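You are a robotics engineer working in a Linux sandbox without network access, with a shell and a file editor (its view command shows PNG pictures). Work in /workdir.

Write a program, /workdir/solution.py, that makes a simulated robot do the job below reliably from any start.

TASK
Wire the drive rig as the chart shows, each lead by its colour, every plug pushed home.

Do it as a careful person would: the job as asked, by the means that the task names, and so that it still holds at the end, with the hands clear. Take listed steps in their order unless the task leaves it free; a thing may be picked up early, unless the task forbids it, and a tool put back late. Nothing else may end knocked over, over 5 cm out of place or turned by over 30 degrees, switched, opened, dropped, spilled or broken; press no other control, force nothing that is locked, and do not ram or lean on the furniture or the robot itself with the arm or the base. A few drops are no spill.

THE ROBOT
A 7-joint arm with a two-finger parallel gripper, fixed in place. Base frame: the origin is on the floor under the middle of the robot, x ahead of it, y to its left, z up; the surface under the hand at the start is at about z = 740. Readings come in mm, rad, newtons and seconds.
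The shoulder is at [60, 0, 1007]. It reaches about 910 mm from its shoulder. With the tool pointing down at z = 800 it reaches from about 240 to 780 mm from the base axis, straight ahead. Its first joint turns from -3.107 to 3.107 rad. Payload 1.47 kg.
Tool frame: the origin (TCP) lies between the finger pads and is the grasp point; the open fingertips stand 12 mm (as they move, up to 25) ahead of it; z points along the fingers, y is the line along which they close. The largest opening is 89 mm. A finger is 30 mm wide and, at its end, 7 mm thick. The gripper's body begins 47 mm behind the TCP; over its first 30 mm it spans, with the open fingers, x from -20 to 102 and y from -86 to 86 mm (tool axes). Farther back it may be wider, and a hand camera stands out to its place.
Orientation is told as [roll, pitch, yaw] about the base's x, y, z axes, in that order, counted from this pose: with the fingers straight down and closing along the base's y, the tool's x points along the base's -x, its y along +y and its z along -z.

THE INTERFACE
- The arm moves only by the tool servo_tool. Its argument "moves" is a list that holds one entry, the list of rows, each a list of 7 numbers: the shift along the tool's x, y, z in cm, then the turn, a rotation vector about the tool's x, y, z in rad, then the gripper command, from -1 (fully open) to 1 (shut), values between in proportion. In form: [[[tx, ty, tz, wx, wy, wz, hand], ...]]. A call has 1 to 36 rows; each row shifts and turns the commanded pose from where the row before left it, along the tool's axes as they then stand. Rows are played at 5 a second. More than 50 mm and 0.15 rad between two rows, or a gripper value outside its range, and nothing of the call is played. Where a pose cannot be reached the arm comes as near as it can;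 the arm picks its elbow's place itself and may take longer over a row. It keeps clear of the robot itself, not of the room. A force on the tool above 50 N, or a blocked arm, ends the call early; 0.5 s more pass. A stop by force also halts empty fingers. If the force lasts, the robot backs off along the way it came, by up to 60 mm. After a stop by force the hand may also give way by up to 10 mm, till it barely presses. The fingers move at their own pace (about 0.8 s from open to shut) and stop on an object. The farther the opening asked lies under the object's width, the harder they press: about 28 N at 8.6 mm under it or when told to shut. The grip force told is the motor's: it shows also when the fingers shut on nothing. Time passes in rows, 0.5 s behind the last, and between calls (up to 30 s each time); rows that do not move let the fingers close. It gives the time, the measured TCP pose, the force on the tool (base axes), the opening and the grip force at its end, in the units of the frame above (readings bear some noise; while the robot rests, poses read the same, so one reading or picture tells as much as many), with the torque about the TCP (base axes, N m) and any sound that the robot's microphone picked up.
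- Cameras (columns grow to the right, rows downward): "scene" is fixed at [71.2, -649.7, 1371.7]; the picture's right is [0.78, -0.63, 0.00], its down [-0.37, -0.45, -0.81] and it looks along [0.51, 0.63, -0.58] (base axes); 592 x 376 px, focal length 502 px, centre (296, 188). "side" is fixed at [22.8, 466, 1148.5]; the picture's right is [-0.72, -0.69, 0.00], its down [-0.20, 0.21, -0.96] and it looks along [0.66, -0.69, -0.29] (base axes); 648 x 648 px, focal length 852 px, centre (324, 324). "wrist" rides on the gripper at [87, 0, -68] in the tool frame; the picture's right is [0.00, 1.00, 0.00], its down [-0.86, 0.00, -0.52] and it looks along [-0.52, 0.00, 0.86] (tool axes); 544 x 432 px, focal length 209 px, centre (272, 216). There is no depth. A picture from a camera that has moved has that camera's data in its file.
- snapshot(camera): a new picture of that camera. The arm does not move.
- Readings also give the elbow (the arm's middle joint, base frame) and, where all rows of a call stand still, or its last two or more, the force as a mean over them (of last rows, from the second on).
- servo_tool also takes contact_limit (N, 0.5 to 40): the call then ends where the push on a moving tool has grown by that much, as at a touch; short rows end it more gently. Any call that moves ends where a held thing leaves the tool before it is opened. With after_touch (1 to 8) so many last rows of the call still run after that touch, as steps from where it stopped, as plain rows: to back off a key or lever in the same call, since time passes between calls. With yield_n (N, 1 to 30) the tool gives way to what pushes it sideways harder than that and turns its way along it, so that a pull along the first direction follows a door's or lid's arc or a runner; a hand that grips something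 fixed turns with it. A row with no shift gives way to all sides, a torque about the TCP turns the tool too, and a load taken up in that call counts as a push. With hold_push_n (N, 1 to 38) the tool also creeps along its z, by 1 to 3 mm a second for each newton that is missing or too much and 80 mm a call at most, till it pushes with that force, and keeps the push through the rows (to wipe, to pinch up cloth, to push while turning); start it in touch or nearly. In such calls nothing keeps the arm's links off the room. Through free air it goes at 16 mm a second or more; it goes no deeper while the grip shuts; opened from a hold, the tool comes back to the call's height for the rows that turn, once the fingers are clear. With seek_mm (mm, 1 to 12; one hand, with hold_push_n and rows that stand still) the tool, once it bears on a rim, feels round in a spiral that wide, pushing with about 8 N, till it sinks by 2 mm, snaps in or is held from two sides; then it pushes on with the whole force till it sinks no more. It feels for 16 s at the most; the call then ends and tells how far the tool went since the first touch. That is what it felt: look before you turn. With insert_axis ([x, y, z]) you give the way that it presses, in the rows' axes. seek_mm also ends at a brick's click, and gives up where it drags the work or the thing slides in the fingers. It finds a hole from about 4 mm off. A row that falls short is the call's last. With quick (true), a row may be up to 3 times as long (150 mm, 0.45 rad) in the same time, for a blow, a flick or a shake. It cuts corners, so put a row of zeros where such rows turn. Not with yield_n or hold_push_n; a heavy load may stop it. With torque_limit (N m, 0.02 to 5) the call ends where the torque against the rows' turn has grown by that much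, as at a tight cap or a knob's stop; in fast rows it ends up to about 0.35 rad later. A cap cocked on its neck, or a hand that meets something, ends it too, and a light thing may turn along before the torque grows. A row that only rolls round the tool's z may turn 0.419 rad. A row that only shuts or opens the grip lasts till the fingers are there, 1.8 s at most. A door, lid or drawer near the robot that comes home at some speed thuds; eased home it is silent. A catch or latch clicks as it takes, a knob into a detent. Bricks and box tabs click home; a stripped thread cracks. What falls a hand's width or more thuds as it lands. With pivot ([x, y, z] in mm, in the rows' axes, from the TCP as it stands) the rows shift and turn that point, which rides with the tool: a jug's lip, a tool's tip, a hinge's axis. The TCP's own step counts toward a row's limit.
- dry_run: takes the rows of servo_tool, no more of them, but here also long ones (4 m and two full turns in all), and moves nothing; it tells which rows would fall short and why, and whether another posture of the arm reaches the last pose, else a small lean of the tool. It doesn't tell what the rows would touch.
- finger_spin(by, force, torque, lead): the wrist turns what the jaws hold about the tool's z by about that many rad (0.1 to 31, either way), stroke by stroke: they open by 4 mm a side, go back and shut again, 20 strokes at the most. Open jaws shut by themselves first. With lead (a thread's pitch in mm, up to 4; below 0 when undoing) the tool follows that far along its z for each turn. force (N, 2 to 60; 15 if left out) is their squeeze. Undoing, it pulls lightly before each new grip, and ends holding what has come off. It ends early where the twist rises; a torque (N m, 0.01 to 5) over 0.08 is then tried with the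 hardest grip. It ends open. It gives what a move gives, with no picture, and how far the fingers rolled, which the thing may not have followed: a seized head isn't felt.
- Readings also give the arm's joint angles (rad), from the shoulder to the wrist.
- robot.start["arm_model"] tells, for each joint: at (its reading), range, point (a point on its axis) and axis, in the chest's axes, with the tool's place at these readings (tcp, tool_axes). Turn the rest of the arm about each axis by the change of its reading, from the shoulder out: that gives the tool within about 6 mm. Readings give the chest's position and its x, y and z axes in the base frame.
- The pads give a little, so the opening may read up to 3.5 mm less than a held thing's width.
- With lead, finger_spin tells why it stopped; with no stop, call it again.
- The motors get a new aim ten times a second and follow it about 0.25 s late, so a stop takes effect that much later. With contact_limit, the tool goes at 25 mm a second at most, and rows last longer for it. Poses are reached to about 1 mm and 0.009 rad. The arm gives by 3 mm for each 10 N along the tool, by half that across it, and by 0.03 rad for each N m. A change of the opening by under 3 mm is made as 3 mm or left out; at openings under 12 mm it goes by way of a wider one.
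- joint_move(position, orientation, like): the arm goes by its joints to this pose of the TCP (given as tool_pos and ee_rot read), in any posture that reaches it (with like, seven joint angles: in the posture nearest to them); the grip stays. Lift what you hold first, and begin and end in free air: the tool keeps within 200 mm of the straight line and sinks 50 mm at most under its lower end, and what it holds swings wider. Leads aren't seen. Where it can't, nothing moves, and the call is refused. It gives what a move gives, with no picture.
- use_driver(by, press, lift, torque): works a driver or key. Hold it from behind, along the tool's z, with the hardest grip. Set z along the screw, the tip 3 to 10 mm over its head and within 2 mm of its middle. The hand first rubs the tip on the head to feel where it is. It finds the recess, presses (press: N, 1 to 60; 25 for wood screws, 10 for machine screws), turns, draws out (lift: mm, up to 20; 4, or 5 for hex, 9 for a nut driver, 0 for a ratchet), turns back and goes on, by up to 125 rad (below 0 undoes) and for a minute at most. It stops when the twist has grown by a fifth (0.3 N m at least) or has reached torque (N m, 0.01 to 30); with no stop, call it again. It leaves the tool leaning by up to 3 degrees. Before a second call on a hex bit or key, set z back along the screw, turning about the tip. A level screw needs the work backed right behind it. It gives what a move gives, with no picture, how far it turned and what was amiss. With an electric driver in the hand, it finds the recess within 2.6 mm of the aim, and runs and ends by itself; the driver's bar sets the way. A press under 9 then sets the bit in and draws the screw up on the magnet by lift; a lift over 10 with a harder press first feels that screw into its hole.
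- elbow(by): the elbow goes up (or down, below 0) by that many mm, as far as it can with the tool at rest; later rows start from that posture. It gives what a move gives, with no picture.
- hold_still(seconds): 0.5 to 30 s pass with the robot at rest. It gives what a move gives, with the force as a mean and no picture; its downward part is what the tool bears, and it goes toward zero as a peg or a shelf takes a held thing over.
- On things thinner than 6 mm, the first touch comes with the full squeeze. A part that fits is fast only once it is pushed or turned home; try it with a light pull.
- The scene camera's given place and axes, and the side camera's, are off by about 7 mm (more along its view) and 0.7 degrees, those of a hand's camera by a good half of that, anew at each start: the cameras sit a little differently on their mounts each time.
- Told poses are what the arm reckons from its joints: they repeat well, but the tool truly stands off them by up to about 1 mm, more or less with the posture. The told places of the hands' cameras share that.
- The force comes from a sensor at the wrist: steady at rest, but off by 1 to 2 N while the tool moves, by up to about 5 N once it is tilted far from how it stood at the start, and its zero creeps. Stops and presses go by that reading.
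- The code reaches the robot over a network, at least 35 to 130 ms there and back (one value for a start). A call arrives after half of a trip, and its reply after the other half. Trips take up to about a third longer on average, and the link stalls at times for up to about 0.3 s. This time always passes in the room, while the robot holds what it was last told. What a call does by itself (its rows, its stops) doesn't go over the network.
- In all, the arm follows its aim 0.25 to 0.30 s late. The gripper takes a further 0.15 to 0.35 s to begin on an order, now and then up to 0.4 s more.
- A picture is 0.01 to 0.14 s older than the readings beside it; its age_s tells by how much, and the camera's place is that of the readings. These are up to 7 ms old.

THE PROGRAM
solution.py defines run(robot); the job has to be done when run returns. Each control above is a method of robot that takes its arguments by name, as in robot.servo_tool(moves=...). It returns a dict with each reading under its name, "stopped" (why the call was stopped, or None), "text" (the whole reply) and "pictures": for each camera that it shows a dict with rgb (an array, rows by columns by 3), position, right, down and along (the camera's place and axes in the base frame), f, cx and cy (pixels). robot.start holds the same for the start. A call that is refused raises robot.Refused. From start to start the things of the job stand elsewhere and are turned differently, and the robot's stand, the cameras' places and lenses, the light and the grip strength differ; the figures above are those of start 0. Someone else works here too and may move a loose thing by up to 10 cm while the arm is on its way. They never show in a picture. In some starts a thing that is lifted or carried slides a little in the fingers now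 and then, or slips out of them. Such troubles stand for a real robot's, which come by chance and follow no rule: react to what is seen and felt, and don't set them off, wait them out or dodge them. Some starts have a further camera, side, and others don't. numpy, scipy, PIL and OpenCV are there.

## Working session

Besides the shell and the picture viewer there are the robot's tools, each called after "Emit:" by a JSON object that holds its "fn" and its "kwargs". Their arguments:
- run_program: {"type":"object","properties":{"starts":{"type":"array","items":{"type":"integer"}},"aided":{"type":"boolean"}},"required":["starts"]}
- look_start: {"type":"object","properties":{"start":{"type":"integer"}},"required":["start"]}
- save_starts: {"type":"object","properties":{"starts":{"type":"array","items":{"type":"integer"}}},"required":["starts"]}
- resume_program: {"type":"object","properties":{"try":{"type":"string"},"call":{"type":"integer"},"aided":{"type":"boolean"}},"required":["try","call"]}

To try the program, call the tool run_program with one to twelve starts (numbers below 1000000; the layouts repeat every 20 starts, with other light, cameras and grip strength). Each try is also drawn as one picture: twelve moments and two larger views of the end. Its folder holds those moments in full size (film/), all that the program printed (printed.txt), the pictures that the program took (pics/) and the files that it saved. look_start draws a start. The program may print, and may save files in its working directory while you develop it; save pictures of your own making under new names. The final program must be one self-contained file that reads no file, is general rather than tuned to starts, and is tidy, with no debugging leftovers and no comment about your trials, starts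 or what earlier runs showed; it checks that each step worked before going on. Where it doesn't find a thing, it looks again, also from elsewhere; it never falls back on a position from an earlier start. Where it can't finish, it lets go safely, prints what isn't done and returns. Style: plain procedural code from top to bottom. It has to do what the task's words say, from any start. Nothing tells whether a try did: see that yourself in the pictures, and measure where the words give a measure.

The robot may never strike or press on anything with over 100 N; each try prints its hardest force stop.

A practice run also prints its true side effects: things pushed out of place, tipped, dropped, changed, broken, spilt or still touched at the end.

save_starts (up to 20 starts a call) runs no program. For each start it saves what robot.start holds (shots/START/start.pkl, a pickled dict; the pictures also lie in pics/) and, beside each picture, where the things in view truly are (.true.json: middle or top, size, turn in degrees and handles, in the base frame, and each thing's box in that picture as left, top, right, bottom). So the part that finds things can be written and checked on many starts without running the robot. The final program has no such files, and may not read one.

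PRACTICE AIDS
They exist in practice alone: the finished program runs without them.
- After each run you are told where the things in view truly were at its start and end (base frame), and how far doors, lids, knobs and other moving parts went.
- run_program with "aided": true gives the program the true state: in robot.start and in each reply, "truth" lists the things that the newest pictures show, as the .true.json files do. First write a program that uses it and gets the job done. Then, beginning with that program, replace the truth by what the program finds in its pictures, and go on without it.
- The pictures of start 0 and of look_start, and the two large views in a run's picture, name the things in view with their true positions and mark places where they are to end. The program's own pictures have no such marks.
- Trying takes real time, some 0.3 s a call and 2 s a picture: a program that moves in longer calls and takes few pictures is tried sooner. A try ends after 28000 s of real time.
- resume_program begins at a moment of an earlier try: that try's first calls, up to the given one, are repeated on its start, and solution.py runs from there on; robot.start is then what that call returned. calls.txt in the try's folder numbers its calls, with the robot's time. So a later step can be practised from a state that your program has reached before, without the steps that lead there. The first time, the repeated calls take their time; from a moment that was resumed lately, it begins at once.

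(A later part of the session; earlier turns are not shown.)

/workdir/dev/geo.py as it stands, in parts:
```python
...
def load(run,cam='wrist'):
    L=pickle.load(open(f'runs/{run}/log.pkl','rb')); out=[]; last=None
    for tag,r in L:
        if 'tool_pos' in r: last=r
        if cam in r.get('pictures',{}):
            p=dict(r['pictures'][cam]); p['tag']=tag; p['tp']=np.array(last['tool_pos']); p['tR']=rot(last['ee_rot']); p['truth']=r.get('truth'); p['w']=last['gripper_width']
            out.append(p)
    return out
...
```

```bash
cd /workdir && cat src/g_job.py
```

```text
# ---------------------------------------------------------------- plugging in

def gap_to_panel(job, colour, name):
    """How far the plug in this socket stands out, seen from above; None if there is none."""
    view = look_from(job, job.rig @ hand_pose((-110, SOCKETS[name][0], 130), np.pi))
    match = plug_matcher(job, [view], colour)

    def score(numbers):
        doubt = np.square(numbers[:, 1:] / [1.5, 1]).sum(1)
        return match(job.rig @ seat(name) @ pose(numbers * [-1, 1, 1])) - 0.03 * doubt

    tries = grid(np.arange(-1, nose_length(colour), 0.5), [-1, 0, 1], [0])
    best, quality = climb(score, tries[np.argsort(-score(tries))[:2]], (0.5, 0.5, 0.5), 12, 30)
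    return best[0] if quality > 0.5 * GOOD_MATCH else None


def pushing_force(job):
    return -np.dot(job.reading["contact_force"], job.rig[:3, 0])


def push(job, name, distance):
    """Push the held plug along its socket, or pull it, giving way to the sides."""
    path = path_between(job.tool, shifted(job.tool, distance * job.rig[:3, 0]), 2.5)
    note(job, job.robot.servo_tool(moves=[rows_along(job, path)], yield_n=1.5, contact_limit=32))
    if heard(job, "snap"):
        job.snapped.add(name)


def push_home(job, colour, name, home):
    """Push the plug in, harder step by step, until it snaps; then ease off."""
    for step in range(6):
        left = (home[:3, 3] - job.tool[:3, 3]) @ job.rig[:3, 0]
        if name in job.snapped or pushing_force(job) > 33 or left < -5 or not holding(job, colour):
            break
        push(job, name, 4 if step and pushing_force(job) > 10 else max(left, 0) + 9)
    for _ in range(2):
        if pushing_force(job) > 4:
            push(job, name, -ARM_GIVE * pushing_force(job))


def insert(job, colour, name, held):
    """Bring the held plug into its socket and push it home; False if it doesn't enter."""
    home, way, nose = shifted(home_pose(job, name, held), job.aim_error), job.rig[:3, 0], nose_length(colour)

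    def at_depth(depth):
        return shifted(home, (depth - nose) * way)

    def depth():
        return nose + (job.tool[:3, 3] - home[:3, 3]) @ way

    if not (move(job, at_depth(-12), 10, 10) and move(job, at_depth(-5), 4, 10)):
        return False
    if not glide(job, at_depth(-4), at_depth(9), 2, 9) and depth() < 5 and holding(job, colour):
        rim = depth()
        note(job, job.robot.servo_tool(moves=[[[0, 0, 0, 0, 0, 0, job.grip]] * 3], hold_push_n=12, seek_mm=6,
                                       insert_axis=(way @ job.tool[:3, :3]).tolist()))
        if depth() < max(rim + 2, 2.5):
            move(job, shifted(job.tool, -18 * way), 5)
            return False
    if heard(job, "snap"):
        job.snapped.add(name)
    push_home(job, colour, name, home)
    if name in job.snapped:
        job.aim_error += 0.5 * np.clip((job.tool[:3, 3] - home[:3, 3]) * [0, 0, 1], -2, 2)
    return holding(job, colour)


def carry(job, colour, goal):
    """Carry the held plug over whatever is in the way; where its cord catches, go on higher up."""
    behind = max(apply(inv(job.rig), frame[:3, 3])[0] for frame in (job.tool, goal)) > -35
    for height, limit in ((CARRY_HEIGHT if behind else 95, 7), (175, 9), (200, 10), (150, 12), (215, 14)):
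        if follow(job, route(job, goal, height, 10), limit) or not holding(job, colour):
            break
    return holding(job, colour) and norm(job.tool[:3, 3] - goal[:3, 3]) < 10


def follow_cord(job, colour, plug):
    """Take a plug from behind the rig to the gap that its cord runs toward, so that the cord wraps no unit."""
    local = inv(job.rig) @ plug
    gaps = [y for y in GAPS if 40 < (local[1, 3] - y) * np.sign(local[1, 0]) < 200]
    if local[0, 3] > 70 and abs(local[1, 0]) > 0.5 and gaps:
        over_gap = job.tool.copy()
        over_gap[:3, 3] = apply(job.rig, (50, min(gaps, key=lambda y: abs(y - local[1, 3])), CARRY_HEIGHT + 15))
        carry(job, colour, over_gap)


def lay_down(job, colour, name, held):
    """Put the held plug down in front of its socket, as flat as the hand allows."""
    roll = np.arctan2(held[2, 1], -held[2, 2])
    tool = job.rig @ pose((-90, SOCKETS[name][0], 7), (np.clip(roll, -0.85, 0.85) - roll, 0, 0)) @ inv(held)
    lowest = apply(tool, hand_points(BODY[colour][1] + 10))[:, 2].min()
    tool = shifted(tool, (0, 0, max(0, job.rig[2, 3] + 1 - lowest)))
    if carry(job, colour, shifted(tool, (0, 0, 30))):
        move(job, tool, 4, 4)
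    job.last_seen[colour] = job.tool[:3, 3]
    let_go(job, colour)


def deliver(job, colour, name, held):
    """Take the held plug to its socket and plug it in; failing that, lay it down for a better grip."""
    for _ in range(2):
        before = shifted(home_pose(job, name, held), -(nose_length(colour) + 24) * job.rig[:3, 0] + [0, 0, 25])
        if not fits_in(job, colour, name, held) or not carry(job, colour, before):
            break
        held, match = fit_held_plug(job, look(job), colour, held)
        if match < 0.75 * GOOD_MATCH or not fits_in(job, colour, name, held):
            break
        if insert(job, colour, name, held):
            job.plugged.add(name)
            return let_go(job, colour)
    if holding(job, colour):
        lay_down(job, colour, name, held)
    else:
        job.last_seen[colour] = job.tool[:3, 3]


def fetch(job, colour, name, attempt):
    """One go at bringing a loose plug into this socket."""
    ease_posture(job)
    plug, views = find_plug(job, colour)
    worst = (13, 13, 7, np.inf)[attempt % 4]
    held = None if plug is None else pick_up(job, colour, name, plug, views, worst)
    if held is not None:
        move(job, job.tool @ pose((0, 0, -20)), 5, 8)
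        if job.plugged & set(WIRING[colour]):
            follow_cord(job, colour, plug)
        deliver(job, colour, name, held)


def press_in(job, colour, name, gap):
    """Grip a plug that stands out of its socket by this gap and push it home; if it won't snap, plug it in anew."""
    held = pose((7, 0, 16), (np.pi, 0, 0))
    home = home_pose(job, name, held)
    tool = shifted(home, -gap * job.rig[:3, 0])
    set_opening(job, BODY[colour][1] + 10)
    if travel(job, shifted(tool, (0, 0, 40))) and move(job, tool, 4, 6):
        shut(job)
        push_home(job, colour, name, home)
    if name in job.snapped or not holding(job, colour):
        return let_go(job, colour)
    push(job, name, -nose_length(colour) - 12)
    job.plugged.discard(name)
    deliver(job, colour, name, held)


def connect(job, colour, name):
    """Work on one socket until its plug has snapped home and is seen there; True if it was so from the first."""
    for attempt in range(8):
        gap = gap_to_panel(job, colour, name) if name in job.plugged else None
        if gap is not None and gap < 3.5 and name in job.snapped:
            return attempt == 0
        job.snapped.discard(name)
        if gap is None:
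            job.plugged.discard(name)
            fetch(job, colour, name, attempt)
        else:
            press_in(job, colour, name, gap)
    return False


def new_job(robot):
    job = SimpleNamespace(robot=robot, grip=-1.0, mount_error=np.eye(4), colour_cast=np.zeros(2),
                          rig=pose((0, 0, TABLE_Z)), chart=None, plugged=set(), snapped=set(), last_seen={},
                          aim_error=np.zeros(3), random=np.random.default_rng(0))
    note(job, robot.start)
    return job


def measure_scene(job):
    """Find the rig, calibrate the camera on it, and note the chart and the leads."""
    if not find_rig(job):
        return False
    views = survey(job)
    calibrate(job, views)
    job.rig, match = fit_sockets(job, views[:4])
    job.lens = views[0]
    measure_colour_cast(job, views, apply(job.rig, grid(range(-150, 220, 10), range(-300, 400, 10), [0])))
    find_chart(job, views[4:])
    for colour in WIRING:
        spots = [spot for view in views for spot in spot_plugs(job, [view], colour)]
        if spots:
            job.last_seen[colour] = np.median(spots, 0)
    return match > 0.25


def run(robot):
    job = new_job(robot)
    if not (measure_scene(job) or measure_scene(job)):
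        print("Not done: the rig was not found, so nothing is wired.")
        return
    set_opening(job, 30)
    ends = [(colour, name) for colour, names in WIRING.items() for name in names]
    for _ in range(3):
        if all([connect(job, colour, name) for colour, name in ends]):
            break
    travel(job, job.rig @ hand_pose((-60, 0, 260), np.pi))
    missing = [f"{colour} into {name}" for colour, name in ends if name not in job.snapped]
    print("Not done: " + ", ".join(missing) + "." if missing else "All four leads are plugged in.")
```

```bash
cd /workdir && cat src/c_pic.py src/d_rig.py src/e_plug.py
```

```text
# ---------------------------------------------------------------- pictures

def make_view(job, picture):
    axes = Rotation.from_matrix(np.array([picture["right"], picture["down"], picture["along"]]).T)
    told = np.eye(4)
    told[:3, :3], told[:3, 3] = axes.as_matrix(), picture["position"]
    return SimpleNamespace(rgb=np.asarray(picture["rgb"], np.float32), told=told, camera=told @ job.mount_error,
                           focal=picture["f"], centre=np.array([picture["cx"], picture["cy"]]) - 0.5, tool=job.tool)


def look(job):
    return make_view(job, job.robot.snapshot(camera="wrist")["pictures"]["wrist"])


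def look_from(job, goal):
    travel(job, goal)
    return look(job)


def to_pixels(view, local):
    """Pixels of points given in the camera's axes; far outside the picture for those behind it."""
    depth = local[..., 2:]
    return np.where(depth > 5, local[..., :2] * view.focal / np.maximum(depth, 5) + view.centre, -1000)


def project(view, points):
    return to_pixels(view, apply(inv(view.camera), points))


def rays(view, pixels):
    flat = (pixels - view.centre) / view.focal
    return unit(np.concatenate([flat, np.ones_like(flat[..., :1])], -1))


def sample(image, pixels, blank=0.0, method=cv2.INTER_LINEAR):
    """The image's values at an array of pixels."""
    flat = pixels.reshape(-1, 2).astype(np.float32)
    padded = np.resize(flat, (len(flat) // 256 + 1, 256, 2))
    values = cv2.remap(image, padded, None, method, borderValue=(blank,) * 4)
    return values.reshape((-1,) + image.shape[2:])[:len(flat)].reshape(pixels.shape[:-1] + image.shape[2:])


def chroma(rgb):
    """The logarithms of red over green and of blue over green."""
    level = np.log(cv2.GaussianBlur(rgb, (0, 0), 0.6) + 4)
    return level[..., [0, 2]] - level[..., 1:2]


def ramp(values, none, full):
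    return np.clip((values - none) / (full - none), 0, 1)


def colour_map(job, view, colour):
    """How far each pixel has the colour, from 0 to 1."""
    red, blue = np.moveaxis(chroma(view.rgb) - job.colour_cast, -1, 0)
    if colour == "blue":
        match = ramp(blue + 0.6 * red, 0.14, 0.25) * ramp(red, -0.08, -0.18)
    elif colour == "green":
        match = ramp(red + blue, -0.54, -0.74) * ramp(blue, -0.05, -0.22)
    elif colour == "red":
        match = ramp(red, 0.3, 0.7) * ramp(blue + 0.3 * red, -0.2, 0.0)
    elif colour == "orange":
        match = ramp(red, 0.12, 0.32) * ramp(blue + 0.3 * red, -0.1, -0.3) * ramp(blue + 3.5 * red, -0.2, 0.2)
    elif colour == "yellow":
        match = ramp(red, -0.05, 0.05) * ramp(blue + 3.5 * red, 0.2, -0.1)
    elif colour == "grey":
        match = ramp(np.hypot(red, blue), 0.22, 0.12)
    else:
        match = ramp(np.hypot(red - TABLE_CHROMA[0], blue - TABLE_CHROMA[1]), 0.22, 0.12)
    return match.astype(np.float32)


def measure_colour_cast(job, views, points):
    """The camera's colour cast, from the commonest bluish colour at these points of the table."""
    seen = np.concatenate([sample(chroma(view.rgb), project(view, points), np.nan) for view in views])
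    typical = np.median(seen[seen[:, 1] - seen[:, 0] > 0.2], 0)
    job.colour_cast = np.nan_to_num(typical - TABLE_CHROMA)


# ---------------------------------------------------------------- the rig and the chart

def spot_rig(job, view):
    """The rig's rough pose from the colours of its tops, and how well they match."""
    measure_colour_cast(job, [view], grid(np.arange(350, 750, 10), np.arange(-500, 300, 10), [TABLE_Z]))
    grey, table = colour_map(job, view, "grey"), colour_map(job, view, "table")
    light = view.rgb.mean(-1) / np.median(view.rgb.mean(-1)[table > 0.5])
    marks = [
        (colour_map(job, view, "yellow"), np.r_[grid([3, 53], range(280, 346, 12), [72]),
                                                grid(range(4, 56, 12), [279, 343], [72])]),
        (grey * ramp(light, 1.1, 1.5), grid([4, 76], range(144, 250, 17), [74])),
        (grey, grid([4, 35, 66], range(-105, 110, 30), [80])),
        (1 - table, grid([4, 40], range(-252, -152, 24), [72])),
        (table, np.r_[grid([-14], range(-250, 350, 50), [0]), grid([10, 45], [366], [72])]),
        (table, np.r_[grid([90], range(-100, 110, 50), [85]), grid([95], range(150, 350, 48), [74])]),
    ]

    def score(numbers):
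        rigs = pose(np.c_[numbers[:, :2], np.full(len(numbers), TABLE_Z)], numbers[:, 2:] * [0, 0, 1])
        return np.mean([sample(image, project(view, apply(rigs, points))).mean(1) for image, points in marks], 0)

    tries = grid(np.arange(280, 720, 8), np.arange(-520, 250, 8), np.arange(-0.3, 0.31, 0.06))
    (x, y, yaw), match = climb(score, tries[np.argsort(-score(tries))[:4]], (5, 5, 0.03), 15)
    return pose((x, y, TABLE_Z), (0, 0, yaw)), match


def find_rig(job):
    """Look over the table from high up until the rig is seen."""
    for x, y in ((480, -100), (480, 120), (420, -320), (580, -100)):
        view = look_from(job, hand_pose((x, y, 1100), np.arctan2(y, x - SHOULDER[0]) + 0.3))
        rig, match = spot_rig(job, view)
        if match > 0.65:
            job.rig = rig
            return True
    return False


def survey(job):
    """Pictures of the rig from all sides; the first four look at its front panels."""
    stations = [((-55, -130, 110), 0.7, (0, 0, 0)), ((-55, 30, 110), 0.9, (0, 0.3, 0)),
                ((-45, 290, 120), 0.4, (0.25, 0, 0)), ((-50, 200, 135), -0.7, (0, 0, 0)),
                ((0, 20, 160), -1.5, (0, -0.3, 0)), ((70, 160, 200), np.pi, (0, -0.35, 0)),
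                ((70, -110, 200), np.pi, (0, -0.35, 0)), ((-20, -60, 150), 2.0, (-0.3, 0, 0))]
    views = {}
    for index in (0, 1, 2, 7, 6, 5, 4, 3):
        views[index] = look_from(job, job.rig @ hand_pose(*stations[index]))
    return [views[index] for index in sorted(views)]


def match_features(job, views):
    """Pairs of rays that meet, from features matched on the table, the panels and the tops."""
    sift, pairs = cv2.SIFT_create(contrastThreshold=0.02), []
    planes = [((-170, 380, 5), (0, -0.7, 0), (0.7, 0, 0), (980, 600)),
              ((0, 360, 95), (0, -0.5, 0), (0, 0, -0.5), (1280, 200)),
              ((-20, 370, 73), (0, -0.5, 0), (0.5, 0, 0), (1300, 260))]
    for corner, right, down, (width, height) in planes:
        steps = np.array([right, down])
        spots = apply(job.rig, corner + np.stack(np.meshgrid(range(width), range(height)), -1) @ steps)
        found = []
        for index, view in enumerate(views):
            flat = sample(view.rgb.mean(-1) + 1, project(view, spots), method=cv2.INTER_CUBIC)
            inside = cv2.erode(np.uint8(flat > 0), np.ones((15, 15)))
            keys, marks = sift.detectAndCompute(np.uint8(np.clip(flat * 105 / np.median(view.rgb), 0, 255)), inside)
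            if len(keys) > 2:
                places = np.array([key.pt for key in keys]) - 0.25
                found.append((index, places, marks, rays(view, project(view, apply(job.rig, corner + places @ steps)))))
        for (one, places, marks, ways), (other, places2, marks2, ways2) in combinations(found, 2):
            for best, next_best in cv2.BFMatcher().knnMatch(marks, marks2, k=2):
                here, there = best.queryIdx, best.trainIdx
                if best.distance < 0.7 * next_best.distance and norm(places[here] - places2[there]) < 50:
                    pairs.append([one, other, *ways[here], *ways2[there]])
    return np.array(pairs).reshape(-1, 8)


def calibrate(job, views):
    """Find how the camera sits on its mount, so that matched rays meet."""
    pairs = match_features(job, views)
    one, other = pairs[:, 0].astype(int), pairs[:, 1].astype(int)
    told = np.array([view.told for view in views])

    def misses(error):
        cameras = told @ pose(error[:3], error[3:])
        first = np.einsum("nij,nj->ni", cameras[one, :3, :3], pairs[:, 2:5])
        second = np.einsum("nij,nj->ni", cameras[other, :3, :3], pairs[:, 5:8])
        base = cameras[other, :3, 3] - cameras[one, :3, 3]
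        scale = np.hypot(norm(np.cross(base, first), axis=1), norm(np.cross(base, second), axis=1))
        return np.r_[(np.cross(first, second) * base).sum(1) / scale * views[0].focal, error[:3] / 20, error[3:] / 0.05]

    error = np.zeros(6)
    for tolerance in (2.0, 0.4):
        error = least_squares(misses, error, loss="cauchy", f_scale=tolerance, x_scale=[1] * 3 + [0.005] * 3).x
    job.mount_error = pose(error[:3], error[3:])
    for view in views:
        view.camera = view.told @ job.mount_error


def fit_sockets(job, views):
    """The rig's exact pose from its dark sockets, and how well they match."""
    inner, outer = [], []
    for name, (y, width, height) in SOCKETS.items():
        if not name.startswith("motor"):
            angles = np.arange(12) * np.pi / 6
            ring = np.c_[np.zeros(12), np.cos(angles), np.sin(angles)]
            ring /= 1 if width == height else np.abs(ring).max(1, keepdims=True)
            inner.append([0, y, SOCKET_Z] + ring * [0, width / 2 - 0.8, height / 2 - 0.8])
            outer.append([0, y, SOCKET_Z] + ring * [0, width / 2 + 0.8, height / 2 + 0.8])
    rims = np.concatenate(inner + outer)
    images = [np.log(view.rgb.mean(-1) + 10) for view in views]

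    def score(numbers):
        points = apply(job.rig @ pose(numbers[:, :3], numbers[:, 3:] * [0, 0, 1]), rims)
        total = 0
        for view, image in zip(views, images):
            dark, light = np.split(sample(image, project(view, points), np.nan), 2, axis=1)
            total += np.tanh(2 * np.nan_to_num(light - dark)).mean(1)
        return total / len(views)

    tries = np.array(list(product(np.arange(-18, 19, 2.0), np.arange(-18, 19, 2.0), (-4, 0, 4),
                                  np.arange(-0.04, 0.041, 0.01))))
    best, match = climb(score, tries[np.argsort(-score(tries))[:6]], (1.5, 1.5, 1.5, 0.006))
    return job.rig @ pose(best[:3], (0, 0, best[3])), match


def find_chart(job, views):
    """Measure where the chart's lower edge stands behind the rig, if these views show it."""
    xs, ys = np.arange(130, 480, 2.0), np.arange(-500, 600, 5.0)
    points = grid(xs, ys, [0])
    white, seen = np.zeros(len(points)), np.zeros(len(points))
    for view in views:
        light = view.rgb.mean(-1)
        table = colour_map(job, view, "table")
        card = colour_map(job, view, "grey") * ramp(light / np.median(light[table > 0.5]), 1.0, 1.25)
        pixels = project(view, apply(job.rig, points))
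        clear = ~hidden(apply(inv(job.rig), view.camera[:3, 3]), points, UNITS + [[-8] * 3, [8] * 3])
        white += sample(card, pixels) * clear
        seen += sample(card + table, pixels) * clear
    state = np.where(seen > 0.5, 2 * white / np.maximum(seen, 0.5) - 1, 0).reshape(len(xs), len(ys))
    edges = np.array([state[i:i + 8].mean(0) - state[i - 4:i].mean(0) for i in range(4, len(xs) - 8)])
    foot = np.c_[xs[4 + edges.argmax(0)], ys][edges.max(0) > 1.5]
    lines = [(slope, offset) for slope in np.arange(-0.6, 0.6, 0.02) for offset in foot[:, 0] - slope * foot[:, 1]]
    fits = [np.abs(foot[:, 0] - slope * foot[:, 1] - offset) < 4 for slope, offset in lines]
    foot = foot[max(fits, key=np.sum)] if fits else foot
    if len(foot) >= 30:
        slope, offset = np.polyfit(foot[:, 1], foot[:, 0], 1)
        job.chart = job.rig @ pose((offset, 0, 0), (0, CHART_LEAN, -np.arctan(slope)))
        job.chart_box = np.array([[[0, foot[0, 1] - 40, -50], [200, foot[-1, 1] + 40, CHART_HEIGHT]]])


# ---------------------------------------------------------------- seeing plugs

def plug_boxes(colour):
    """The body, the nose and the nose's tip."""
    body = np.array(BODY[colour]) / 2
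    boxes = [[-body, body]]
    for length, width, height in NOSE[colour]:
        start = boxes[-1][1][0]
        boxes.append([(start, -width / 2, -height / 2), (start + length, width / 2, height / 2)])
    return np.array(boxes)


def nose_length(colour):
    return sum(length for length, _, _ in NOSE[colour])


def plug_edges(colour):
    """Points along a plug's edges, with the way each edge runs, its two faces, its radius and its part."""
    axes, edges = np.eye(3), []
    for index, (low, high) in enumerate(plug_boxes(colour)[:1 if colour == "red" else None]):
        radius, part, counts = [(ROUNDING, "body", (7, 5, 4)), (0, "nose", (3, 4, 2)), (0, "nose", (0, 4, 0))][index]
        for along, first, second in product(range(3), (-1, 1), (-1, 1)):
            faces = first * axes[along - 1], second * axes[along - 2]
            if index < 2 or second > 0 and along == 2 or first > 0 and along == 1:
                for step in np.linspace(-1, 1, 2 * counts[along] + 1)[1::2]:
                    point = (low + high) / 2 + ((high - low) / 2 - radius) * (sum(faces) + step * axes[along])
                    edges.append((point, axes[along], *faces, radius, part))
    rods = [(-15.0, 3.7, "tail"), (-18.0, 3.2, "tail"), (-21.0, 2.7, "tail")]
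    rods += [(x, 2.75, "nose") for x in (13.5, 15.5, 17.5, 19.5)] if colour == "red" else []
    for (x, radius, part), side in product(rods, (-1, 1)):
        edges.append((x * axes[0], side * axes[0], np.zeros(3), np.zeros(3), radius, part))
    if colour == "red":
        edges += [(19.75 * axes[0], side * axes[1], axes[0], -axes[0], 2.75, "nose") for side in (-1, 1)]
    return [np.array(column) for column in zip(*edges)]


def outline_match(view, image, colour, edges, plugs, coarse):
    """For each pose of a plug, how well its edges lie on those of a picture (colours and colour map)."""
    points, along, face, other_face, radius, part = edges
    to_camera = inv(view.camera) @ plugs
    eye = inv(to_camera)[:, None, :3, 3]
    pixel = norm(eye, axis=-1, keepdims=True) / view.focal
    sight = unit(eye - points)
    across = np.cross(along, sight)
    length = norm(across, axis=-1)
    across = unit(across) * np.where((across * (face + other_face)).sum(-1, keepdims=True) < 0, -1, 1)
    facing, other_facing = (sight * face).sum(-1), (sight * other_face).sum(-1)
    rim, fold = facing * other_facing <= 0, ramp(np.minimum(facing, other_facing), 0.08, 0.3)
    spots = points + radius[:, None] * np.where(rim[..., None], across, unit(face + other_face))
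    boxes = plug_boxes(colour)
    length *= (part == "body") | ~hidden(eye, spots, boxes[:1 if colour == "red" else None] + [[0.4], [-0.4]])

    def at(spots):
        return sample(image, to_pixels(view, apply(to_camera, spots)))

    def mean(values, weights):
        return (values * weights * length).sum(1) / ((weights * length).sum(1) + 1)

    reach = across * pixel
    coloured = at(spots - 1.8 * reach)[..., 3] - at(spots + 2.8 * reach)[..., 3]
    body = at(grid([-9, -3, 3], [-3, 3], [0]))[..., 3].mean(1)
    nose = at(grid([19, 22], [0], [0]))[..., 3].mean(1)
    match = mean(coloured, rim * (part == "body")) + 0.3 * mean(coloured, part == "tail") + 0.4 * (body - 1) - 0.25 * nose
    if coarse:
        return match
    step = norm(at(spots - 0.7 * reach)[..., :3] - at(spots + 0.7 * reach)[..., :3], axis=-1)
    sharp = step / (step + 0.35)
    return (0.6 * match + mean(sharp * coloured.clip(0), rim * (part == "body"))
            + 0.7 * mean(sharp, (rim + fold) * (part == "nose"))
            + ((sharp - 0.25) * fold * length * (part == "body")).sum(1) / 30)


def plug_matcher(job, views, colour):
    """A function that tells how well plug poses agree with these views."""
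    edges = plug_edges(colour)
    images = [np.dstack([view.rgb / np.median(view.rgb), colour_map(job, view, colour)]) for view in views]

    def match(plugs, coarse=False):
        return np.mean([outline_match(view, image, colour, edges, plugs, coarse)
                        for view, image in zip(views, images)], 0)
    return match


def fit_loose_plug(job, views, colour, near):
    """The pose of the plug that lies near this point, and how well it matches."""
    match = plug_matcher(job, views, colour)
    corners = grid(*plug_boxes(colour)[0].T * 0.95)

    def score(numbers, coarse=False):
        plugs = pose(numbers[:, :3], numbers[:, 3:])
        height = apply(plugs, corners)[..., 2].min(1) - job.rig[2, 3]
        tilt = np.hypot(np.sin(2 * numbers[:, 3]) / 2, numbers[:, 4])
        return (match(plugs, coarse) + 0.05 * np.minimum(height + 0.5, 0)
                - 0.015 * np.log1p((tilt / 0.04) ** 2) - 0.03 * np.log1p(height ** 2)
                - 0.04 * np.sin(numbers[:, 3]) ** 2)

    random = np.random.default_rng(0)
    tries = random.normal([*near, 0, 0, 0], [3, 3, 3, 0.4, 0.3, 0], (3000, 6))
    tries[:, 5] = random.uniform(-np.pi, np.pi, len(tries))
    rough, _ = climb(lambda numbers: score(numbers, True), tries[np.argsort(-score(tries, True))[:5]],
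                     (2, 2, 2, 0.3, 0.2, 0.2), 10, 50)
    starts = [[*rough[:3], roll, *rough[4:]] for roll in (-0.8, -0.4, 0, 0.4, 0.8, np.pi / 2)]
    best, _ = climb(score, starts, (0.8, 0.8, 1.2, 0.12, 0.12, 0.05), 22, 40)
    plug = pose(best[:3], best[3:])
    return plug, match(plug[None])[0]


def fit_held_plug(job, view, colour, expected):
    """The pose of the plug in the tool's frame, and how well it matches."""
    match = plug_matcher(job, [view], colour)

    def held(numbers):
        return pose(expected[:3, 3] + numbers[..., :3]) @ pose((0, 0, 0), numbers[..., 3:] * [0, 1, 0]) @ (
            pose(-expected[:3, 3]) @ expected @ pose((0, 0, 0), numbers[..., 3:] * [1, 0, 1]))

    def score(numbers):
        doubt = np.log1p((numbers / [1.5, 1, 1.5, 0.1, 0.05, 0.03]) ** 2).sum(1)
        return match(view.tool @ held(numbers)) - 0.02 * doubt

    tries = np.random.default_rng(0).normal(0, [5, 0.7, 4, 0.15, 0.3, 0.03], (3000, 6))
    starts = np.r_[np.zeros((1, 6)), tries[np.argsort(-score(tries))[:4]]]
    best, _ = climb(score, starts, (1, 0.5, 1, 0.08, 0.06, 0.02), 25, 50)
    return held(best), match(view.tool @ held(best[None]))[0]


def spot_plugs(job, views, colour):
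    """Points where the views show a patch of this colour as thick as a plug that isn't plugged in yet."""
    depths = [cv2.distanceTransform(np.uint8(colour_map(job, view, colour) > 0.5), cv2.DIST_L2, 5) for view in views]
    view, to_rig, spots = views[0], inv(job.rig), []
    eye = apply(to_rig, view.camera[:3, 3])
    smooth = cv2.GaussianBlur(depths[0], (0, 0), 1.5)
    for row, column in np.argwhere((smooth == cv2.dilate(smooth, np.ones((9, 9)))) & (smooth > 1.3)):
        way = (to_rig @ view.camera)[:3, :3] @ rays(view, np.array([column, row], float))
        if way[2] > -0.3:
            continue
        line = eye + np.outer((np.arange(7, 110, 2.0) - eye[2]) / way[2], way)
        if min([np.inf] + [norm(line - seat(name)[:3, 3], axis=1).min() for name in job.plugged & set(WIRING[colour])]) < 14:
            continue
        line = line[~hidden(eye, line, UNITS) & (np.abs(line[:, :2] - [100, 40]) < [300, 520]).all(1)]
        if job.chart is not None and len(line):
            line = line[box_distance(apply(inv(job.chart) @ job.rig, line), job.chart_box) > 3]
        if len(line):
            points = apply(job.rig, line if len(views) > 1 else line[:1])
            thickness = np.min([(sample(depth, project(each, points)) - 1) * apply(inv(each.camera), points)[:, 2]
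                                / each.focal for each, depth in zip(views, depths)], 0)
            best = np.argmax(thickness - 0.01 * points[:, 2])
            if 4 < thickness[best] < 18 and all(norm(points[best] - other) > 15 for other in spots):
                spots.append(points[best])
    return spots


def seat(name):
    """The pose, in the rig's frame, of a plug that is home in this socket."""
    return pose((-12.5, SOCKETS[name][0], SOCKET_Z))
```

```bash
cd /workdir && cat dev/wrap.py dev/mk.sh dev/ed.py dev/an.py dev/det.py dev/rd.py dev/sh.py dev/xp.py dev/t11.py; nproc
```

```text
# ================================================================ development logging
import pickle as _pickle, traceback as _tb, time as _time
_LOG = []
class _Proxy:
    def __init__(s, r):
        s._r = r; s.start = r.start; s.Refused = r.Refused; _LOG.append(('start', {}, _strip(r.start)))
    def __getattr__(s, n):
        f = getattr(s._r, n)
        def g(**k):
            if _LOG and _CLOCK() > 950: raise RuntimeError('time cap')
            r = f(**k); _LOG.append((n, k, _strip(r))); return r
        return g
def _CLOCK():
    return next(l[2]['clock'] for l in _LOG[::-1] if l[0][0] != '#' and 'clock' in l[2])
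def _strip(r):
    r = dict(r)
    r['pictures'] = {c: {k: v for k, v in p.items() if k != 'rgb'} for c, p in r.get('pictures', {}).items()}
    return r
def _trace(name):
    f = globals()[name]
    def g(*a, **k):
        n0 = len(_LOG); r = f(*a, **k)
        keep = lambda x: [v if isinstance(v, (str, int, float, tuple, bool, np.bool_, type(None))) or (isinstance(v, np.ndarray) and v.size < 100) else ([getattr(q, 'n', None) for q in v] if isinstance(v, list) else getattr(v, 'n', None)) for v in x]
        if name == 'plan_grasps':
            _LOG.append(('#' + name, dict(args=keep(a), n0=n0), r[:1])); return r
        if name == 'find_plug':
            _LOG.append(('#' + name, dict(args=keep(a), n0=n0), (r[0], None))); return r
        if name == 'make_view': r.n = len(_LOG) - 1; return r
        _LOG.append(('#' + name, dict(args=keep(a), n0=n0), keep([r])[0])); return r
    globals()[name] = g
for _n in ['make_view', 'spot_rig', 'fit_sockets', 'calibrate', 'find_chart', 'fit_plug', 'fit_loose_plug', 'fit_held_plug', 'plan_grasps', 'reachable', 'press_in', 'pick_up', 'insert', 'push_home', 'lay_down', 'gap_to_panel', 'deliver', 'slide_clear', 'follow_cord', 'ease_posture', 'connect', 'find_plug', 'carry']:
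    if _n in globals(): _trace(_n)
_JOB = []
_new_job = new_job
def new_job(robot):
    j = _new_job(robot); _JOB.append(j); return j
_run = run
def run(robot):
    try:
        _run(_Proxy(robot))
    except Exception:
        print(_tb.format_exc()[-300:])
    finally:
        j = {k: v for k, v in vars(_JOB[0]).items() if k not in ('robot', 'reading', 'lens')} if _JOB else {}
        _pickle.dump((_LOG, j), open('log.pkl', 'wb'))
        print('cpu', round(_time.process_time()), 'calls', sum(l[0][0] != '#' for l in _LOG), 'pics', sum(l[0] == 'snapshot' for l in _LOG))
cd /workdir; cat src/[a-g]_*.py > dev/cur.py; cat dev/cur.py dev/wrap.py > solution.py
def sub(p,*pairs):
    s=open(p).read()
    for a,b in pairs:
        assert a in s,(p,a); s=s.replace(a,b)
    open(p,'w').write(s)
import sys; sys.path.insert(0,'dev')
from rd import *
def tp(r,col,near):
    T=[t for t in r.get('truth') or [] if t['name']==col+' plug']
    return min(T,key=lambda t:norm(t['centre']-near)) if T else None
def cmp(T,t,col):
    if t is None: return 'no truth'
    n=pose_numbers(T); d=T[:3,3]-OFF[col]*T[:3,0]-t['centre']
    return f"err {d.round(1)} T(yaw {t['yaw']+90:.0f} tilt {t['tilt']} z {t['foot_top_z']})"
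def report(run,verbose=1):
    L,j=pickle.load(open(f'runs/{run}/log.pkl','rb')); rig=j['rig']; clock=0; last=None; snap=None; I=inv(rig); job=SimpleNamespace()
    print(run,'rig',pose_numbers(rig).round(3)[[0,1,2,5]],'cal',pose_numbers(j['mount_error']).round(3))
    clocks=[]
    for i,(n,a,r) in enumerate(L):
        if n[0]!='#':
            clock=r.get('clock',clock)
            if 'tool_pos' in r: note(job,r)
            if n=='snapshot': snap=r
            if n=='servo_tool' and verbose and (r['stopped'] or r.get('heard') or 'hold_push_n' in a or any('reach' in k for k in r)):
                print(f"      [{i}] {'SEEK' if 'hold_push_n' in a else ''} lim {a.get('contact_limit')} at {apply(I,r['tool_pos']).round(1)} F {r['contact_force']} w {r['gripper_width']} {str(r['stopped'])[:50]} | {r.get('heard','')} {r.get('the tool went since the first touch','')} {'OUT OF REACH' if any('reach' in k for k in r) else ''}")
        clocks.append(clock)
        if n[0]!='#': continue
        A=a['args']; dt=f"t={clock:.0f}(+{clock-clocks[a['n0']-1]:.0f})"
        if n=='#fit_loose_plug':
            T,m=r; q=pose_numbers(I@T); print(f"  loose {A[2]} {len(A[1])}v {q[:3].round(0)} rpy {np.degrees(q[3:]).round(0)} m {m:.2f}",cmp(T,tp(snap,A[2],T[:3,3]),A[2]))
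        elif n=='#fit_held_plug':
            H,m=r; F=pose(angles=(np.pi,0,0)); q=pose_numbers(H@F); e=pose_numbers(A[3]@F); T=job.tool@H
            print(f"  held {q[:3].round(1)} {np.degrees(q[3:]).round(0)} exp {e[:3].round(1)} {np.degrees(e[3:]).round(0)} m {m:.2f} w {job.reading['gripper_width']}",cmp(T,tp(snap,A[2],T[:3,3]),A[2]))
        elif n=='#gap_to_panel': print(f"  GAP {A[2]} {r if r is None else round(r,1)} {dt}")
        elif n=='#plan_grasps': cost=np.round(r[0][:2],1) if r and r[0] else None
        elif n=='#ease_posture' and i>a['n0']: print('  posture',job.reading['joint angles'],dt)
        elif n in('#slide_clear','#insert','#lay_down','#press_in') or n=='#carry' and not r: print(f"  {n[1:]} {r} {dt}")
        elif n=='#pick_up': print(f"  pick {r is not None} cost {cost} w {job.reading['gripper_width']} lean {np.degrees(yaw_and_lean(job.tool)[1][:2]).round(0)} {dt}")
        elif n=='#find_plug': print(f"  find {A[1]} {r[0] is not None} {dt}")
        elif n=='#reachable' and not r: print('  unreachable',L[i-1][2]['text'][:150])
        elif n=='#fit_sockets': print('  sockets',round(r[1],2),dt)
if __name__=='__main__':
    for run in sys.argv[1:]: report(run)
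import sys; sys.path.insert(0,'dev')
from rd import *
run=sys.argv[1]; L,j=pickle.load(open(f'runs/{run}/log.pkl','rb')); I=inv(j['rig']); job=SimpleNamespace()
for rg in sys.argv[2:]:
    a,b=map(int,rg.split('-')); call=0
    for i,(n,k,r) in enumerate(L):
        call+= n[0]!='#' and i>0
        if a<=i<=b:
            if n=='servo_tool':
                M=np.array(k['moves'][0]); print(i,f'c{call}',len(M),'d',(M[:,:3].sum(0)*10).round(1),'g',round(M[-1,6],2),'lim',k.get('contact_limit'),'seek' if 'seek_mm' in k else '','->',apply(I,r['tool_pos']).round(1),np.degrees(r['ee_rot']).round(1),'F',r['contact_force'],'w',r['gripper_width'],'t',r['clock'],(r['stopped'] or '')[:75],r.get('heard',''))
            else: print(i,f'c{call}',n)
    print()
import sys,pickle,glob,cv2,numpy as np; sys.path.insert(0,'dev')
from cur import *
from mg import mont
np.set_printoptions(suppress=True,precision=3,linewidth=200)
def read(run):
    """job, log, and views by log index"""
    L,j=pickle.load(open(f'runs/{run}/log.pkl','rb'))
    job=new_job(SimpleNamespace(start=L[0][2])); vars(job).update(j)
    files=[f for f in sorted(glob.glob(f'runs/{run}/pics/*_wrist.png'),key=lambda f:int(f.split('/')[-1].split('_')[0]))][1:]
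    V={}; k=0
    for i,(n,a,r) in enumerate(L):
        if n[0]=='#': continue
        if 'tool_pos' in r: note(job,r)
        if n=='snapshot' and 'wrist' in r['pictures']:
            p=dict(r['pictures']['wrist']); p['rgb']=cv2.imread(files[k])[...,::-1]; v=make_view(job,p); v.file=files[k]; v.truth=r.get('truth'); v.n=i; v.width=job.reading['gripper_width']; V[i]=v; k+=1
    return job,L,V
def bgr(v): return np.ascontiguousarray(v.rgb[...,::-1]).astype(np.uint8)
def overlay(v,colour,T,s=5,half=36,centre=None,gam=0.75):
    c=np.round(project(v,T[:3,3] if centre is None else centre)).astype(int)
    im=cv2.getRectSubPix(bgr(v),(2*half+1,2*half+1),(float(c[0]),float(c[1])))
    im=cv2.resize(im,None,fx=s,fy=s,interpolation=cv2.INTER_CUBIC); im=(255*(im/255.)**gam).astype(np.uint8)
    eye=apply(inv(T),v.camera[:3,3])
    for lo,hi in plug_boxes(colour):
        P=grid(*np.array([lo,hi]).T); U=(project(v,apply(T,P))-c+half+.5)*s-.5
        for i in range(8):
            for b in(1,2,4):
                if i&b: continue
                vis=any((eye[a]>hi[a] if i&(4>>a) else eye[a]<lo[a]) for a in range(3) if (4>>a)!=b)
                if vis: cv2.line(im,tuple(np.int32(U[i]*16)),tuple(np.int32(U[i|b]*16)),(255,0,255),1,cv2.LINE_AA,4)
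    return im
def truth_plugs(L,colour,upto=None):
    out=[]
    for n,a,r in L[:upto]:
        if n[0]!='#':
            for t in r.get('truth') or []:
                if t['name']==colour+' plug' and not any(norm(np.array(t['centre'])-c['centre'])<2 for c in out): out.append(t)
    return out
OFF={'blue':-2,'green':-2,'orange':-0.5,'red':0.5}
def true_centre(t,colour):
    a=np.radians(t['yaw']+90); return np.array(t['centre'])+OFF[colour]*np.array([np.cos(a),np.sin(a),0])
# show loose fits of a run: python3 dev/sh.py RUN idx...  (index among loose fits)
import sys; sys.path.insert(0,'dev')
from rd import *
def fits(L): return [(i,a['args'],r) for i,(n,a,r) in enumerate(L) if n=='#fit_loose_plug']
if __name__=='__main__':
    ims=[]
    for spec in sys.argv[1:]:
        run,ks=spec.split(':'); job,L,V=read(run); F=fits(L)
        for k in map(int,ks.split(',')):
            i,A,(T,m)=F[k]
            for n in A[1]:
                o=overlay(V[n],A[2],T,s=4,half=30); p=overlay(V[n],A[2],shifted(T,(0,0,900)),s=4,half=30,centre=T[:3,3])
                ims.append(np.vstack([p,o]))
    W=6; ims+=[np.zeros_like(ims[0])]*(-len(ims)%W)
    cv2.imwrite('v/sh.png',np.vstack([np.hstack(ims[i:i+W]) for i in range(0,len(ims),W)]))
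# usage: python3 dev/xp.py RUN experiment.py [nolog] -> solution.py with the job state of RUN
import sys,pickle,numpy as np,subprocess
subprocess.run('cat src/[a-g]_*.py > dev/cur.py',shell=True)
L,j=pickle.load(open(f'runs/{sys.argv[1]}/log.pkl','rb'))
st={k:j[k].tolist() for k in('rig','mount_error','colour_cast','chart','chart_box') if j.get(k) is not None}
pre=f"\n\nSTATE={st!r}\ndef restore(robot,grip=1.0):\n    job=new_job(robot); job.grip=grip\n    for k,v in STATE.items(): setattr(job,k,np.array(v))\n    return job\n"
open('solution.py','w').write(open('dev/cur.py').read()+pre+open(sys.argv[2]).read()+open('dev/wrap.py').read())
import sys,time; sys.path.insert(0,'dev')
from rd import *; from sh import fits; import cur
for run,ks in (('010_start2',[0]),('010_start13',[1]),('010_start4',[-1])):
    job,L,V=read(run); F=fits(L); job.plugged=set()
    for k in ks:
        i,A,(T,m)=F[k]; vs=[V[n] for n in A[1]]; col=A[2]
        T,m=fit_loose_plug(job,vs,col,T[:3,3]); print(run,col,pose_numbers(inv(job.rig)@T),m)
        t=time.time(); print([round(g[0],1) for g in plan_grasps(job,col,WIRING[col][0],T)],time.time()-t)
        t=time.time(); print([s.round(0) for s in plan_slides(job,T,vs)],time.time()-t)
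        def reach(job,path): print('  tool',apply(inv(job.rig),path[-2][:3,3]),yaw_and_lean(path[-2])); raise StopIteration
        cur.reachable=reach; t=time.time()
        try: print(slide_clear(job,T,vs))
        except StopIteration: print(time.time()-t)
2
```

View /workdir/start0/pics/000_scene.png

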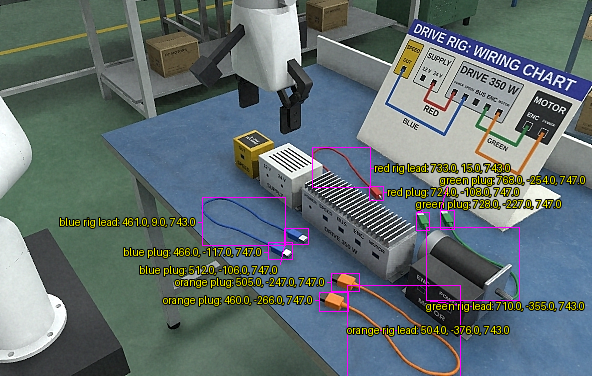

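```bash
cd /workdir && ls shots | head -30 | tr '\n' ' '; ls shots/0 shots/0/pics; python3 - <<'E'
import json
t=json.load(open('shots/0/pics/000_scene.true.json'))
t=t if isinstance(t,list) else t['things'] if 'things' in t else t
for x in t: print(x)
E
cat dev/geo.py | head -40; python3 dev/det.py 011_start7 92-100
```

```text
0 1 10 11 12 13 14 15 16 17 18 19 2 3 4 5 6 7 8 9 shots/0:
pics
start.pkl

shots/0/pics:
000_scene.json
000_scene.png
000_scene.true.json
000_side.json
000_side.png
000_side.true.json
000_wrist.json
000_wrist.png
000_wrist.true.json
{'name': 'blue rig lead', 'centre': [461.0, 9.0, 743.0], 'corners': [[507.0, -84.0, 747.0], [464.0, 88.0, 742.0], [425.0, 82.0, 742.0], [460.0, -95.0, 747.0]], 'top_z': 747.0, 'box': [202, 197, 285, 245]}
{'name': 'blue plug', 'centre': [466.0, -117.0, 747.0], 'size': [15.0, 14.0, 49.0], 'yaw': -167.0, 'tilt': 90, 'foot_top_z': [740.0, 754.0], 'box': [268, 242, 292, 259]}
{'name': 'blue plug', 'centre': [512.0, -106.0, 747.0], 'size': [15.0, 14.0, 49.0], 'yaw': -167.0, 'tilt': 90, 'foot_top_z': [740.0, 754.0], 'box': [284, 228, 308, 244]}
{'name': 'red rig lead', 'centre': [733.0, 15.0, 743.0], 'corners': [[772.0, 88.0, 742.0], [726.0, 94.0, 742.0], [683.0, -75.0, 747.0], [729.0, -88.0, 747.0]], 'top_z': 747.0, 'box': [312, 147, 370, 187]}
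{'name': 'red plug', 'centre': [724.0, -108.0, 747.0], 'size': [15.0, 14.0, 46.0], 'yaw': 165.0, 'tilt': 90, 'foot_top_z': [740.0, 754.0], 'box': [369, 186, 383, 200]}
{'name': 'green rig lead', 'centre': [710.0, -355.0, 743.0], 'corners': [[755.0, -273.0, 747.0], [715.0, -246.0, 747.0], [681.0, -435.0, 742.0], [719.0, -435.0, 742.0]], 'top_z': 747.0, 'box': [426, 227, 519, 300]}
{'name': 'green plug', 'centre': [728.0, -227.0, 747.0], 'size': [15.0, 14.0, 49.0], 'yaw': -34.0, 'tilt': 90, 'foot_top_z': [740.0, 754.0], 'box': [416, 212, 429, 230]}
{'name': 'green plug', 'centre': [768.0, -254.0, 747.0], 'size': [15.0, 14.0, 49.0], 'yaw': -34.0, 'tilt': 90, 'foot_top_z': [740.0, 754.0], 'box': [440, 210, 454, 229]}
{'name': 'orange rig lead', 'centre': [504.0, -376.0, 743.0], 'corners': [[529.0, -455.0, 742.0], [513.0, -268.0, 747.0], [469.0, -287.0, 747.0], [494.0, -460.0, 742.0]], 'top_z': 747.0, 'box': [347, 285, 460, 376]}
{'name': 'orange plug', 'centre': [460.0, -266.0, 747.0], 'size': [20.0, 14.0, 48.0], 'yaw': 23.0, 'tilt': 90, 'foot_top_z': [740.0, 754.0], 'box': [319, 292, 348, 311]}
{'name': 'orange plug', 'centre': [505.0, -247.0, 747.0], 'size': [20.0, 14.0, 48.0], 'yaw': 23.0, 'tilt': 90, 'foot_top_z': [740.0, 754.0], 'box': [331, 273, 359, 291]}
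import numpy as np,pickle,cv2
from scipy.spatial.transform import Rotation as Rot
from scipy.optimize import least_squares
R0=np.diag([-1.,1,-1])
def rot(rpy): return Rot.from_euler('xyz',rpy).as_matrix()@R0
def load(run,cam='wrist'):
    L=pickle.load(open(f'runs/{run}/log.pkl','rb')); out=[]; last=None
    for tag,r in L:
        if 'tool_pos' in r: last=r
        if cam in r.get('pictures',{}):
            p=dict(r['pictures'][cam]); p['tag']=tag; p['tp']=np.array(last['tool_pos']); p['tR']=rot(last['ee_rot']); p['truth']=r.get('truth'); p['w']=last['gripper_width']
            out.append(p)
    return out
def cam(p,c=np.zeros(6)):
    M=np.array([p['right'],p['down'],p['along']]).T
    u,s,vt=np.linalg.svd(M); M=u@vt
    return np.array(p['position'])+M@c[:3], M@Rot.from_rotvec(c[3:6]).as_matrix()
def proj(p,X,c=np.zeros(6)):
    o,M=cam(p,c); q=(np.asarray(X,float)-o)@M
    return q[...,:2]/q[...,2:]*p['f']+[p['cx']-.5,p['cy']-.5]
def ray(p,uv,c=np.zeros(6)):
    o,M=cam(p,c); uv=np.asarray(uv,float)
    d=np.concatenate([(uv-[p['cx']-.5,p['cy']-.5])/p['f'],np.ones(uv.shape[:-1]+(1,))],-1)@M.T
    return o,d/np.linalg.norm(d,axis=-1,keepdims=True)
def onz(p,uv,z,c=np.zeros(6)):
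    o,d=ray(p,uv,c); return o+d*((z-o[2])/d[...,2:])
def warp(p,origin,ex,ey,w,h,c=np.zeros(6),interp=cv2.INTER_CUBIC):
    jj,ii=np.meshgrid(np.arange(w),np.arange(h))
    X=np.array(origin,float)+jj[...,None]*np.array(ex,float)+ii[...,None]*np.array(ey,float)
    uv=proj(p,X,c).astype(np.float32)
    o,M=cam(p,c); uv[((X-o)@M[:,2])<5]=-100
    return cv2.remap(p['rgb'],uv[...,0],uv[...,1],interp)
92 c61 #pick_up
93 c62 6 d [  0.  -0. -20.] g 1.0 lim 8  -> [-125.7   12.    46.1] [ 0.5 -1.  77.8] F [-0.3, 0.0, -0.6] w 14.0 t 133.0  
94 c62 #follow_cord
95 c63 29 d [-14.1 -64.8 -43.7] g 1.0 lim 7  -> [-94.2  57.   63. ] [ 48.5   0.3 179.8] F [1.0, 1.0, 0.0] w 14.0 t 140.9  
96 c63 #carry
97 c64 9 d [ -0.9 -22.8  20.8] g 1.0 lim 4  -> [-94.7  57.7  39.7] [  47.7    1.  -179.3] F [2.0, 3.8, -0.8] w 14.0 t 142.9 stopped in row 8: the force on the tool passed its limit at 50 N (the readi 
98 c65 2 d [0. 0. 0.] g 0.44 lim None  -> [-95.6  57.5  39.8] [  48.     0.2 -179.2] F [1.2, 1.3, -0.3] w 24.8 t 144.3  
99 c66 4 d [ -1.5  -0.  -30. ] g 0.44 lim None  -> [-97.1  79.3  59.6] [  48.1    0.2 -179.2] F [0.7, 1.0, -0.3] w 24.8 t 146.0  
100 c66 #lay_down
```

```bash
cd /workdir && python3 - <<'E'
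import pickle
L,j=pickle.load(open('runs/011_start7/log.pkl','rb'))
print(L[97][2]['stopped']); print(L[97][2]['text'][:900]); print(j['plugged'], j['rig'][:3,3])
for i in range(60,96):
    n,a,r=L[i]
    if n in('#fit_loose_plug','#insert','#connect','#pick_up'): print(i,n,a['args'][1:3], r if n!='#fit_loose_plug' else r[1])
E
python3 dev/an.py 011_start7 | head -30
```

```text
stopped in row 8: the force on the tool passed its limit at 50 N (the readings are from after the stop); the commanded pose is now the measured one
clock: 142.9
tool_pos: [314.2, -167.9, 779.9]
ee_rot: [0.832, 0.017, -3.129]
contact_force: [2.0, 3.8, -0.8]
torque: [-0.27, 0.09, -0.13]
gripper_width: 14.0
grip_force: 27.9
joint angles: [-1.613, -0.557, 1.534, 2.915, -1.045, 0.316, 0.948]
elbow: [119.1, 151.2, 1257.0]
joints allow a turn about the tool's z of: [0.524, -4.189]
chest position: [0.5, -0.6, 1007.0]
chest axes: [[1.0, 0.0, -0.0005], [0.0, 1.0, 0.0006], [0.0005, -0.0006, 1.0]]
stops so far: 1, the hardest at 50 N
stopped in row 8: the force on the tool passed its limit at 50 N (the readings are from after the stop); the commanded pose is now the measured one
{'drive ENC', 'speed OUT', 'drive SPEED', 'drive POWER', 'supply 24 V'} [ 408.77351491 -225.74156446  740.20450541]
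61 #insert ['blue', 'speed OUT'] True
68 #connect ['blue', 'speed OUT'] False
76 #fit_loose_plug [[73, 75], 'blue'] 1.4945758178693047
84 #fit_loose_plug [[73, 75, 83], 'blue'] 1.4390480307279432
92 #pick_up ['blue', 'drive SPEED'] [[ 9.99983170e-01  3.78820064e-03 -4.39416115e-03  4.95935907e+00]
 [ 4.39526306e-03 -2.82603464e-04  9.99990301e-01  0.00000000e+00]
 [ 3.78692209e-03 -9.99992785e-01 -2.99248846e-04  1.92295197e+01]
 [ 0.00000000e+00  0.00000000e+00  0.00000000e+00  1.00000000e+00]]
011_start7 rig [ 408.774 -225.742  740.205   -0.002] cal [ 0.315 -1.306 -7.079 -0.004  0.002  0.   ]
  sockets 0.49 t=27(+0)
  loose blue 2v [-73.  20.   7.] rpy [  0.   1. -76.] m 1.66 err [-0.2 -0.9 -0.1] T(yaw -74 tilt 90 z [740.0, 754.0])
  find blue True t=47(+9)
  loose blue 3v [-73.  20.   7.] rpy [  0.   3. -75.] m 1.54 err [-0.3 -0.9  0.3] T(yaw -74 tilt 90 z [740.0, 754.0])
  pick True cost [0.8 0.8] w 15.2 lean [3. 0.] t=65(+18)
  held [ 5.   0.7 18.5] [-2.  3.  1.] exp [ 5.3  0.  19.1] [-0. -0.  0.] m 1.28 w 15.2 err [ 0.6 -0.3  1.1] T(yaw 0 tilt 92 z [799.0, 815.0])
      [55]  lim 9 at [-27.6 310.2  61.2] F [-2.3, -2.4, 3.2] w 15.2 stopped in row 7: the force on the tool changed by |   
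      [56] SEEK lim None at [-20.2 309.   61.6] F [-1.1, 0.4, 0.4] w 14.8 stopped in row 3: it sank and bears again, or is h |  [7.2, -0.7, 0.5] 
      [58]  lim 32 at [-15.7 309.3  61.7] F [-26.0, 2.0, 6.6] w 15.2 None | snap  
  insert True t=97(+16)
  GAP speed OUT 2.4 t=102(+2)
  loose blue 2v [-127.    8.    7.] rpy [  90.   -1. -103.] m 1.49 err [-1.4 -1.1  0.6] T(yaw 226 tilt 90 z [740.0, 755.0])
  find blue True t=109(+7)
  loose blue 3v [-127.    9.    8.] rpy [  89.    1. -102.] m 1.44 err [-1.3 -0.9  0.9] T(yaw 226 tilt 90 z [740.0, 755.0])
  pick True cost [15.8  0.8] w 14.0 lean [1. 0.] t=131(+22)
      [97]  lim 4 at [-94.7  57.7  39.7] F [2.0, 3.8, -0.8] w 14.0 stopped in row 8: the force on the tool passed its |   
  lay_down None t=146(+13)
  loose blue 2v [-99.  32.   7.] rpy [ -1.   0. -58.] m 1.65 err [-0.3 -1.3  0.1] T(yaw -57 tilt 90 z [740.0, 754.0])
  find blue True t=153(+7)
  loose blue 3v [-99.  32.   7.] rpy [ -0.   1. -58.] m 1.52 err [-0.3 -1.2  0.4] T(yaw -57 tilt 90 z [740.0, 754.0])
  pick True cost [0.8 0.8] w 15.2 lean [1. 1.] t=170(+17)
  held [ 4.5  0.  18.4] [1. 0. 1.] exp [ 4.7  0.  19.3] [-0. -0.  0.] m 1.37 w 15.2 err [ 0.6 -0.3  1.1] T(yaw 0 tilt 91 z [799.0, 814.0])
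      [134]  lim 9 at [-25.9  42.2  61.1] F [-1.5, 0.2, 0.3] w 15.2 stopped in row 9: the force on the tool changed by |   
      [135] SEEK lim None at [-20.7  41.9  61.4] F [-1.0, 0.2, -0.2] w 14.8 stopped in row 3: it sank and bears again, or is h |  [4.1, -0.4, 0.3] 
      [136]  lim 32 at [-15.8  42.3  61.9] F [-14.3, -1.0, 1.7] w 14.8 None | snap  
  insert True t=193(+16)
  GAP drive SPEED 0.8 t=198(+2)
  loose orange 2v [ -31. -112.    7.] rpy [ 1.  0. 95.] m 1.67 err [-0.6 -1.6 -0.2] T(yaw 95 tilt 90 z [740.0, 754.0])
  find orange True t=206(+7)
```

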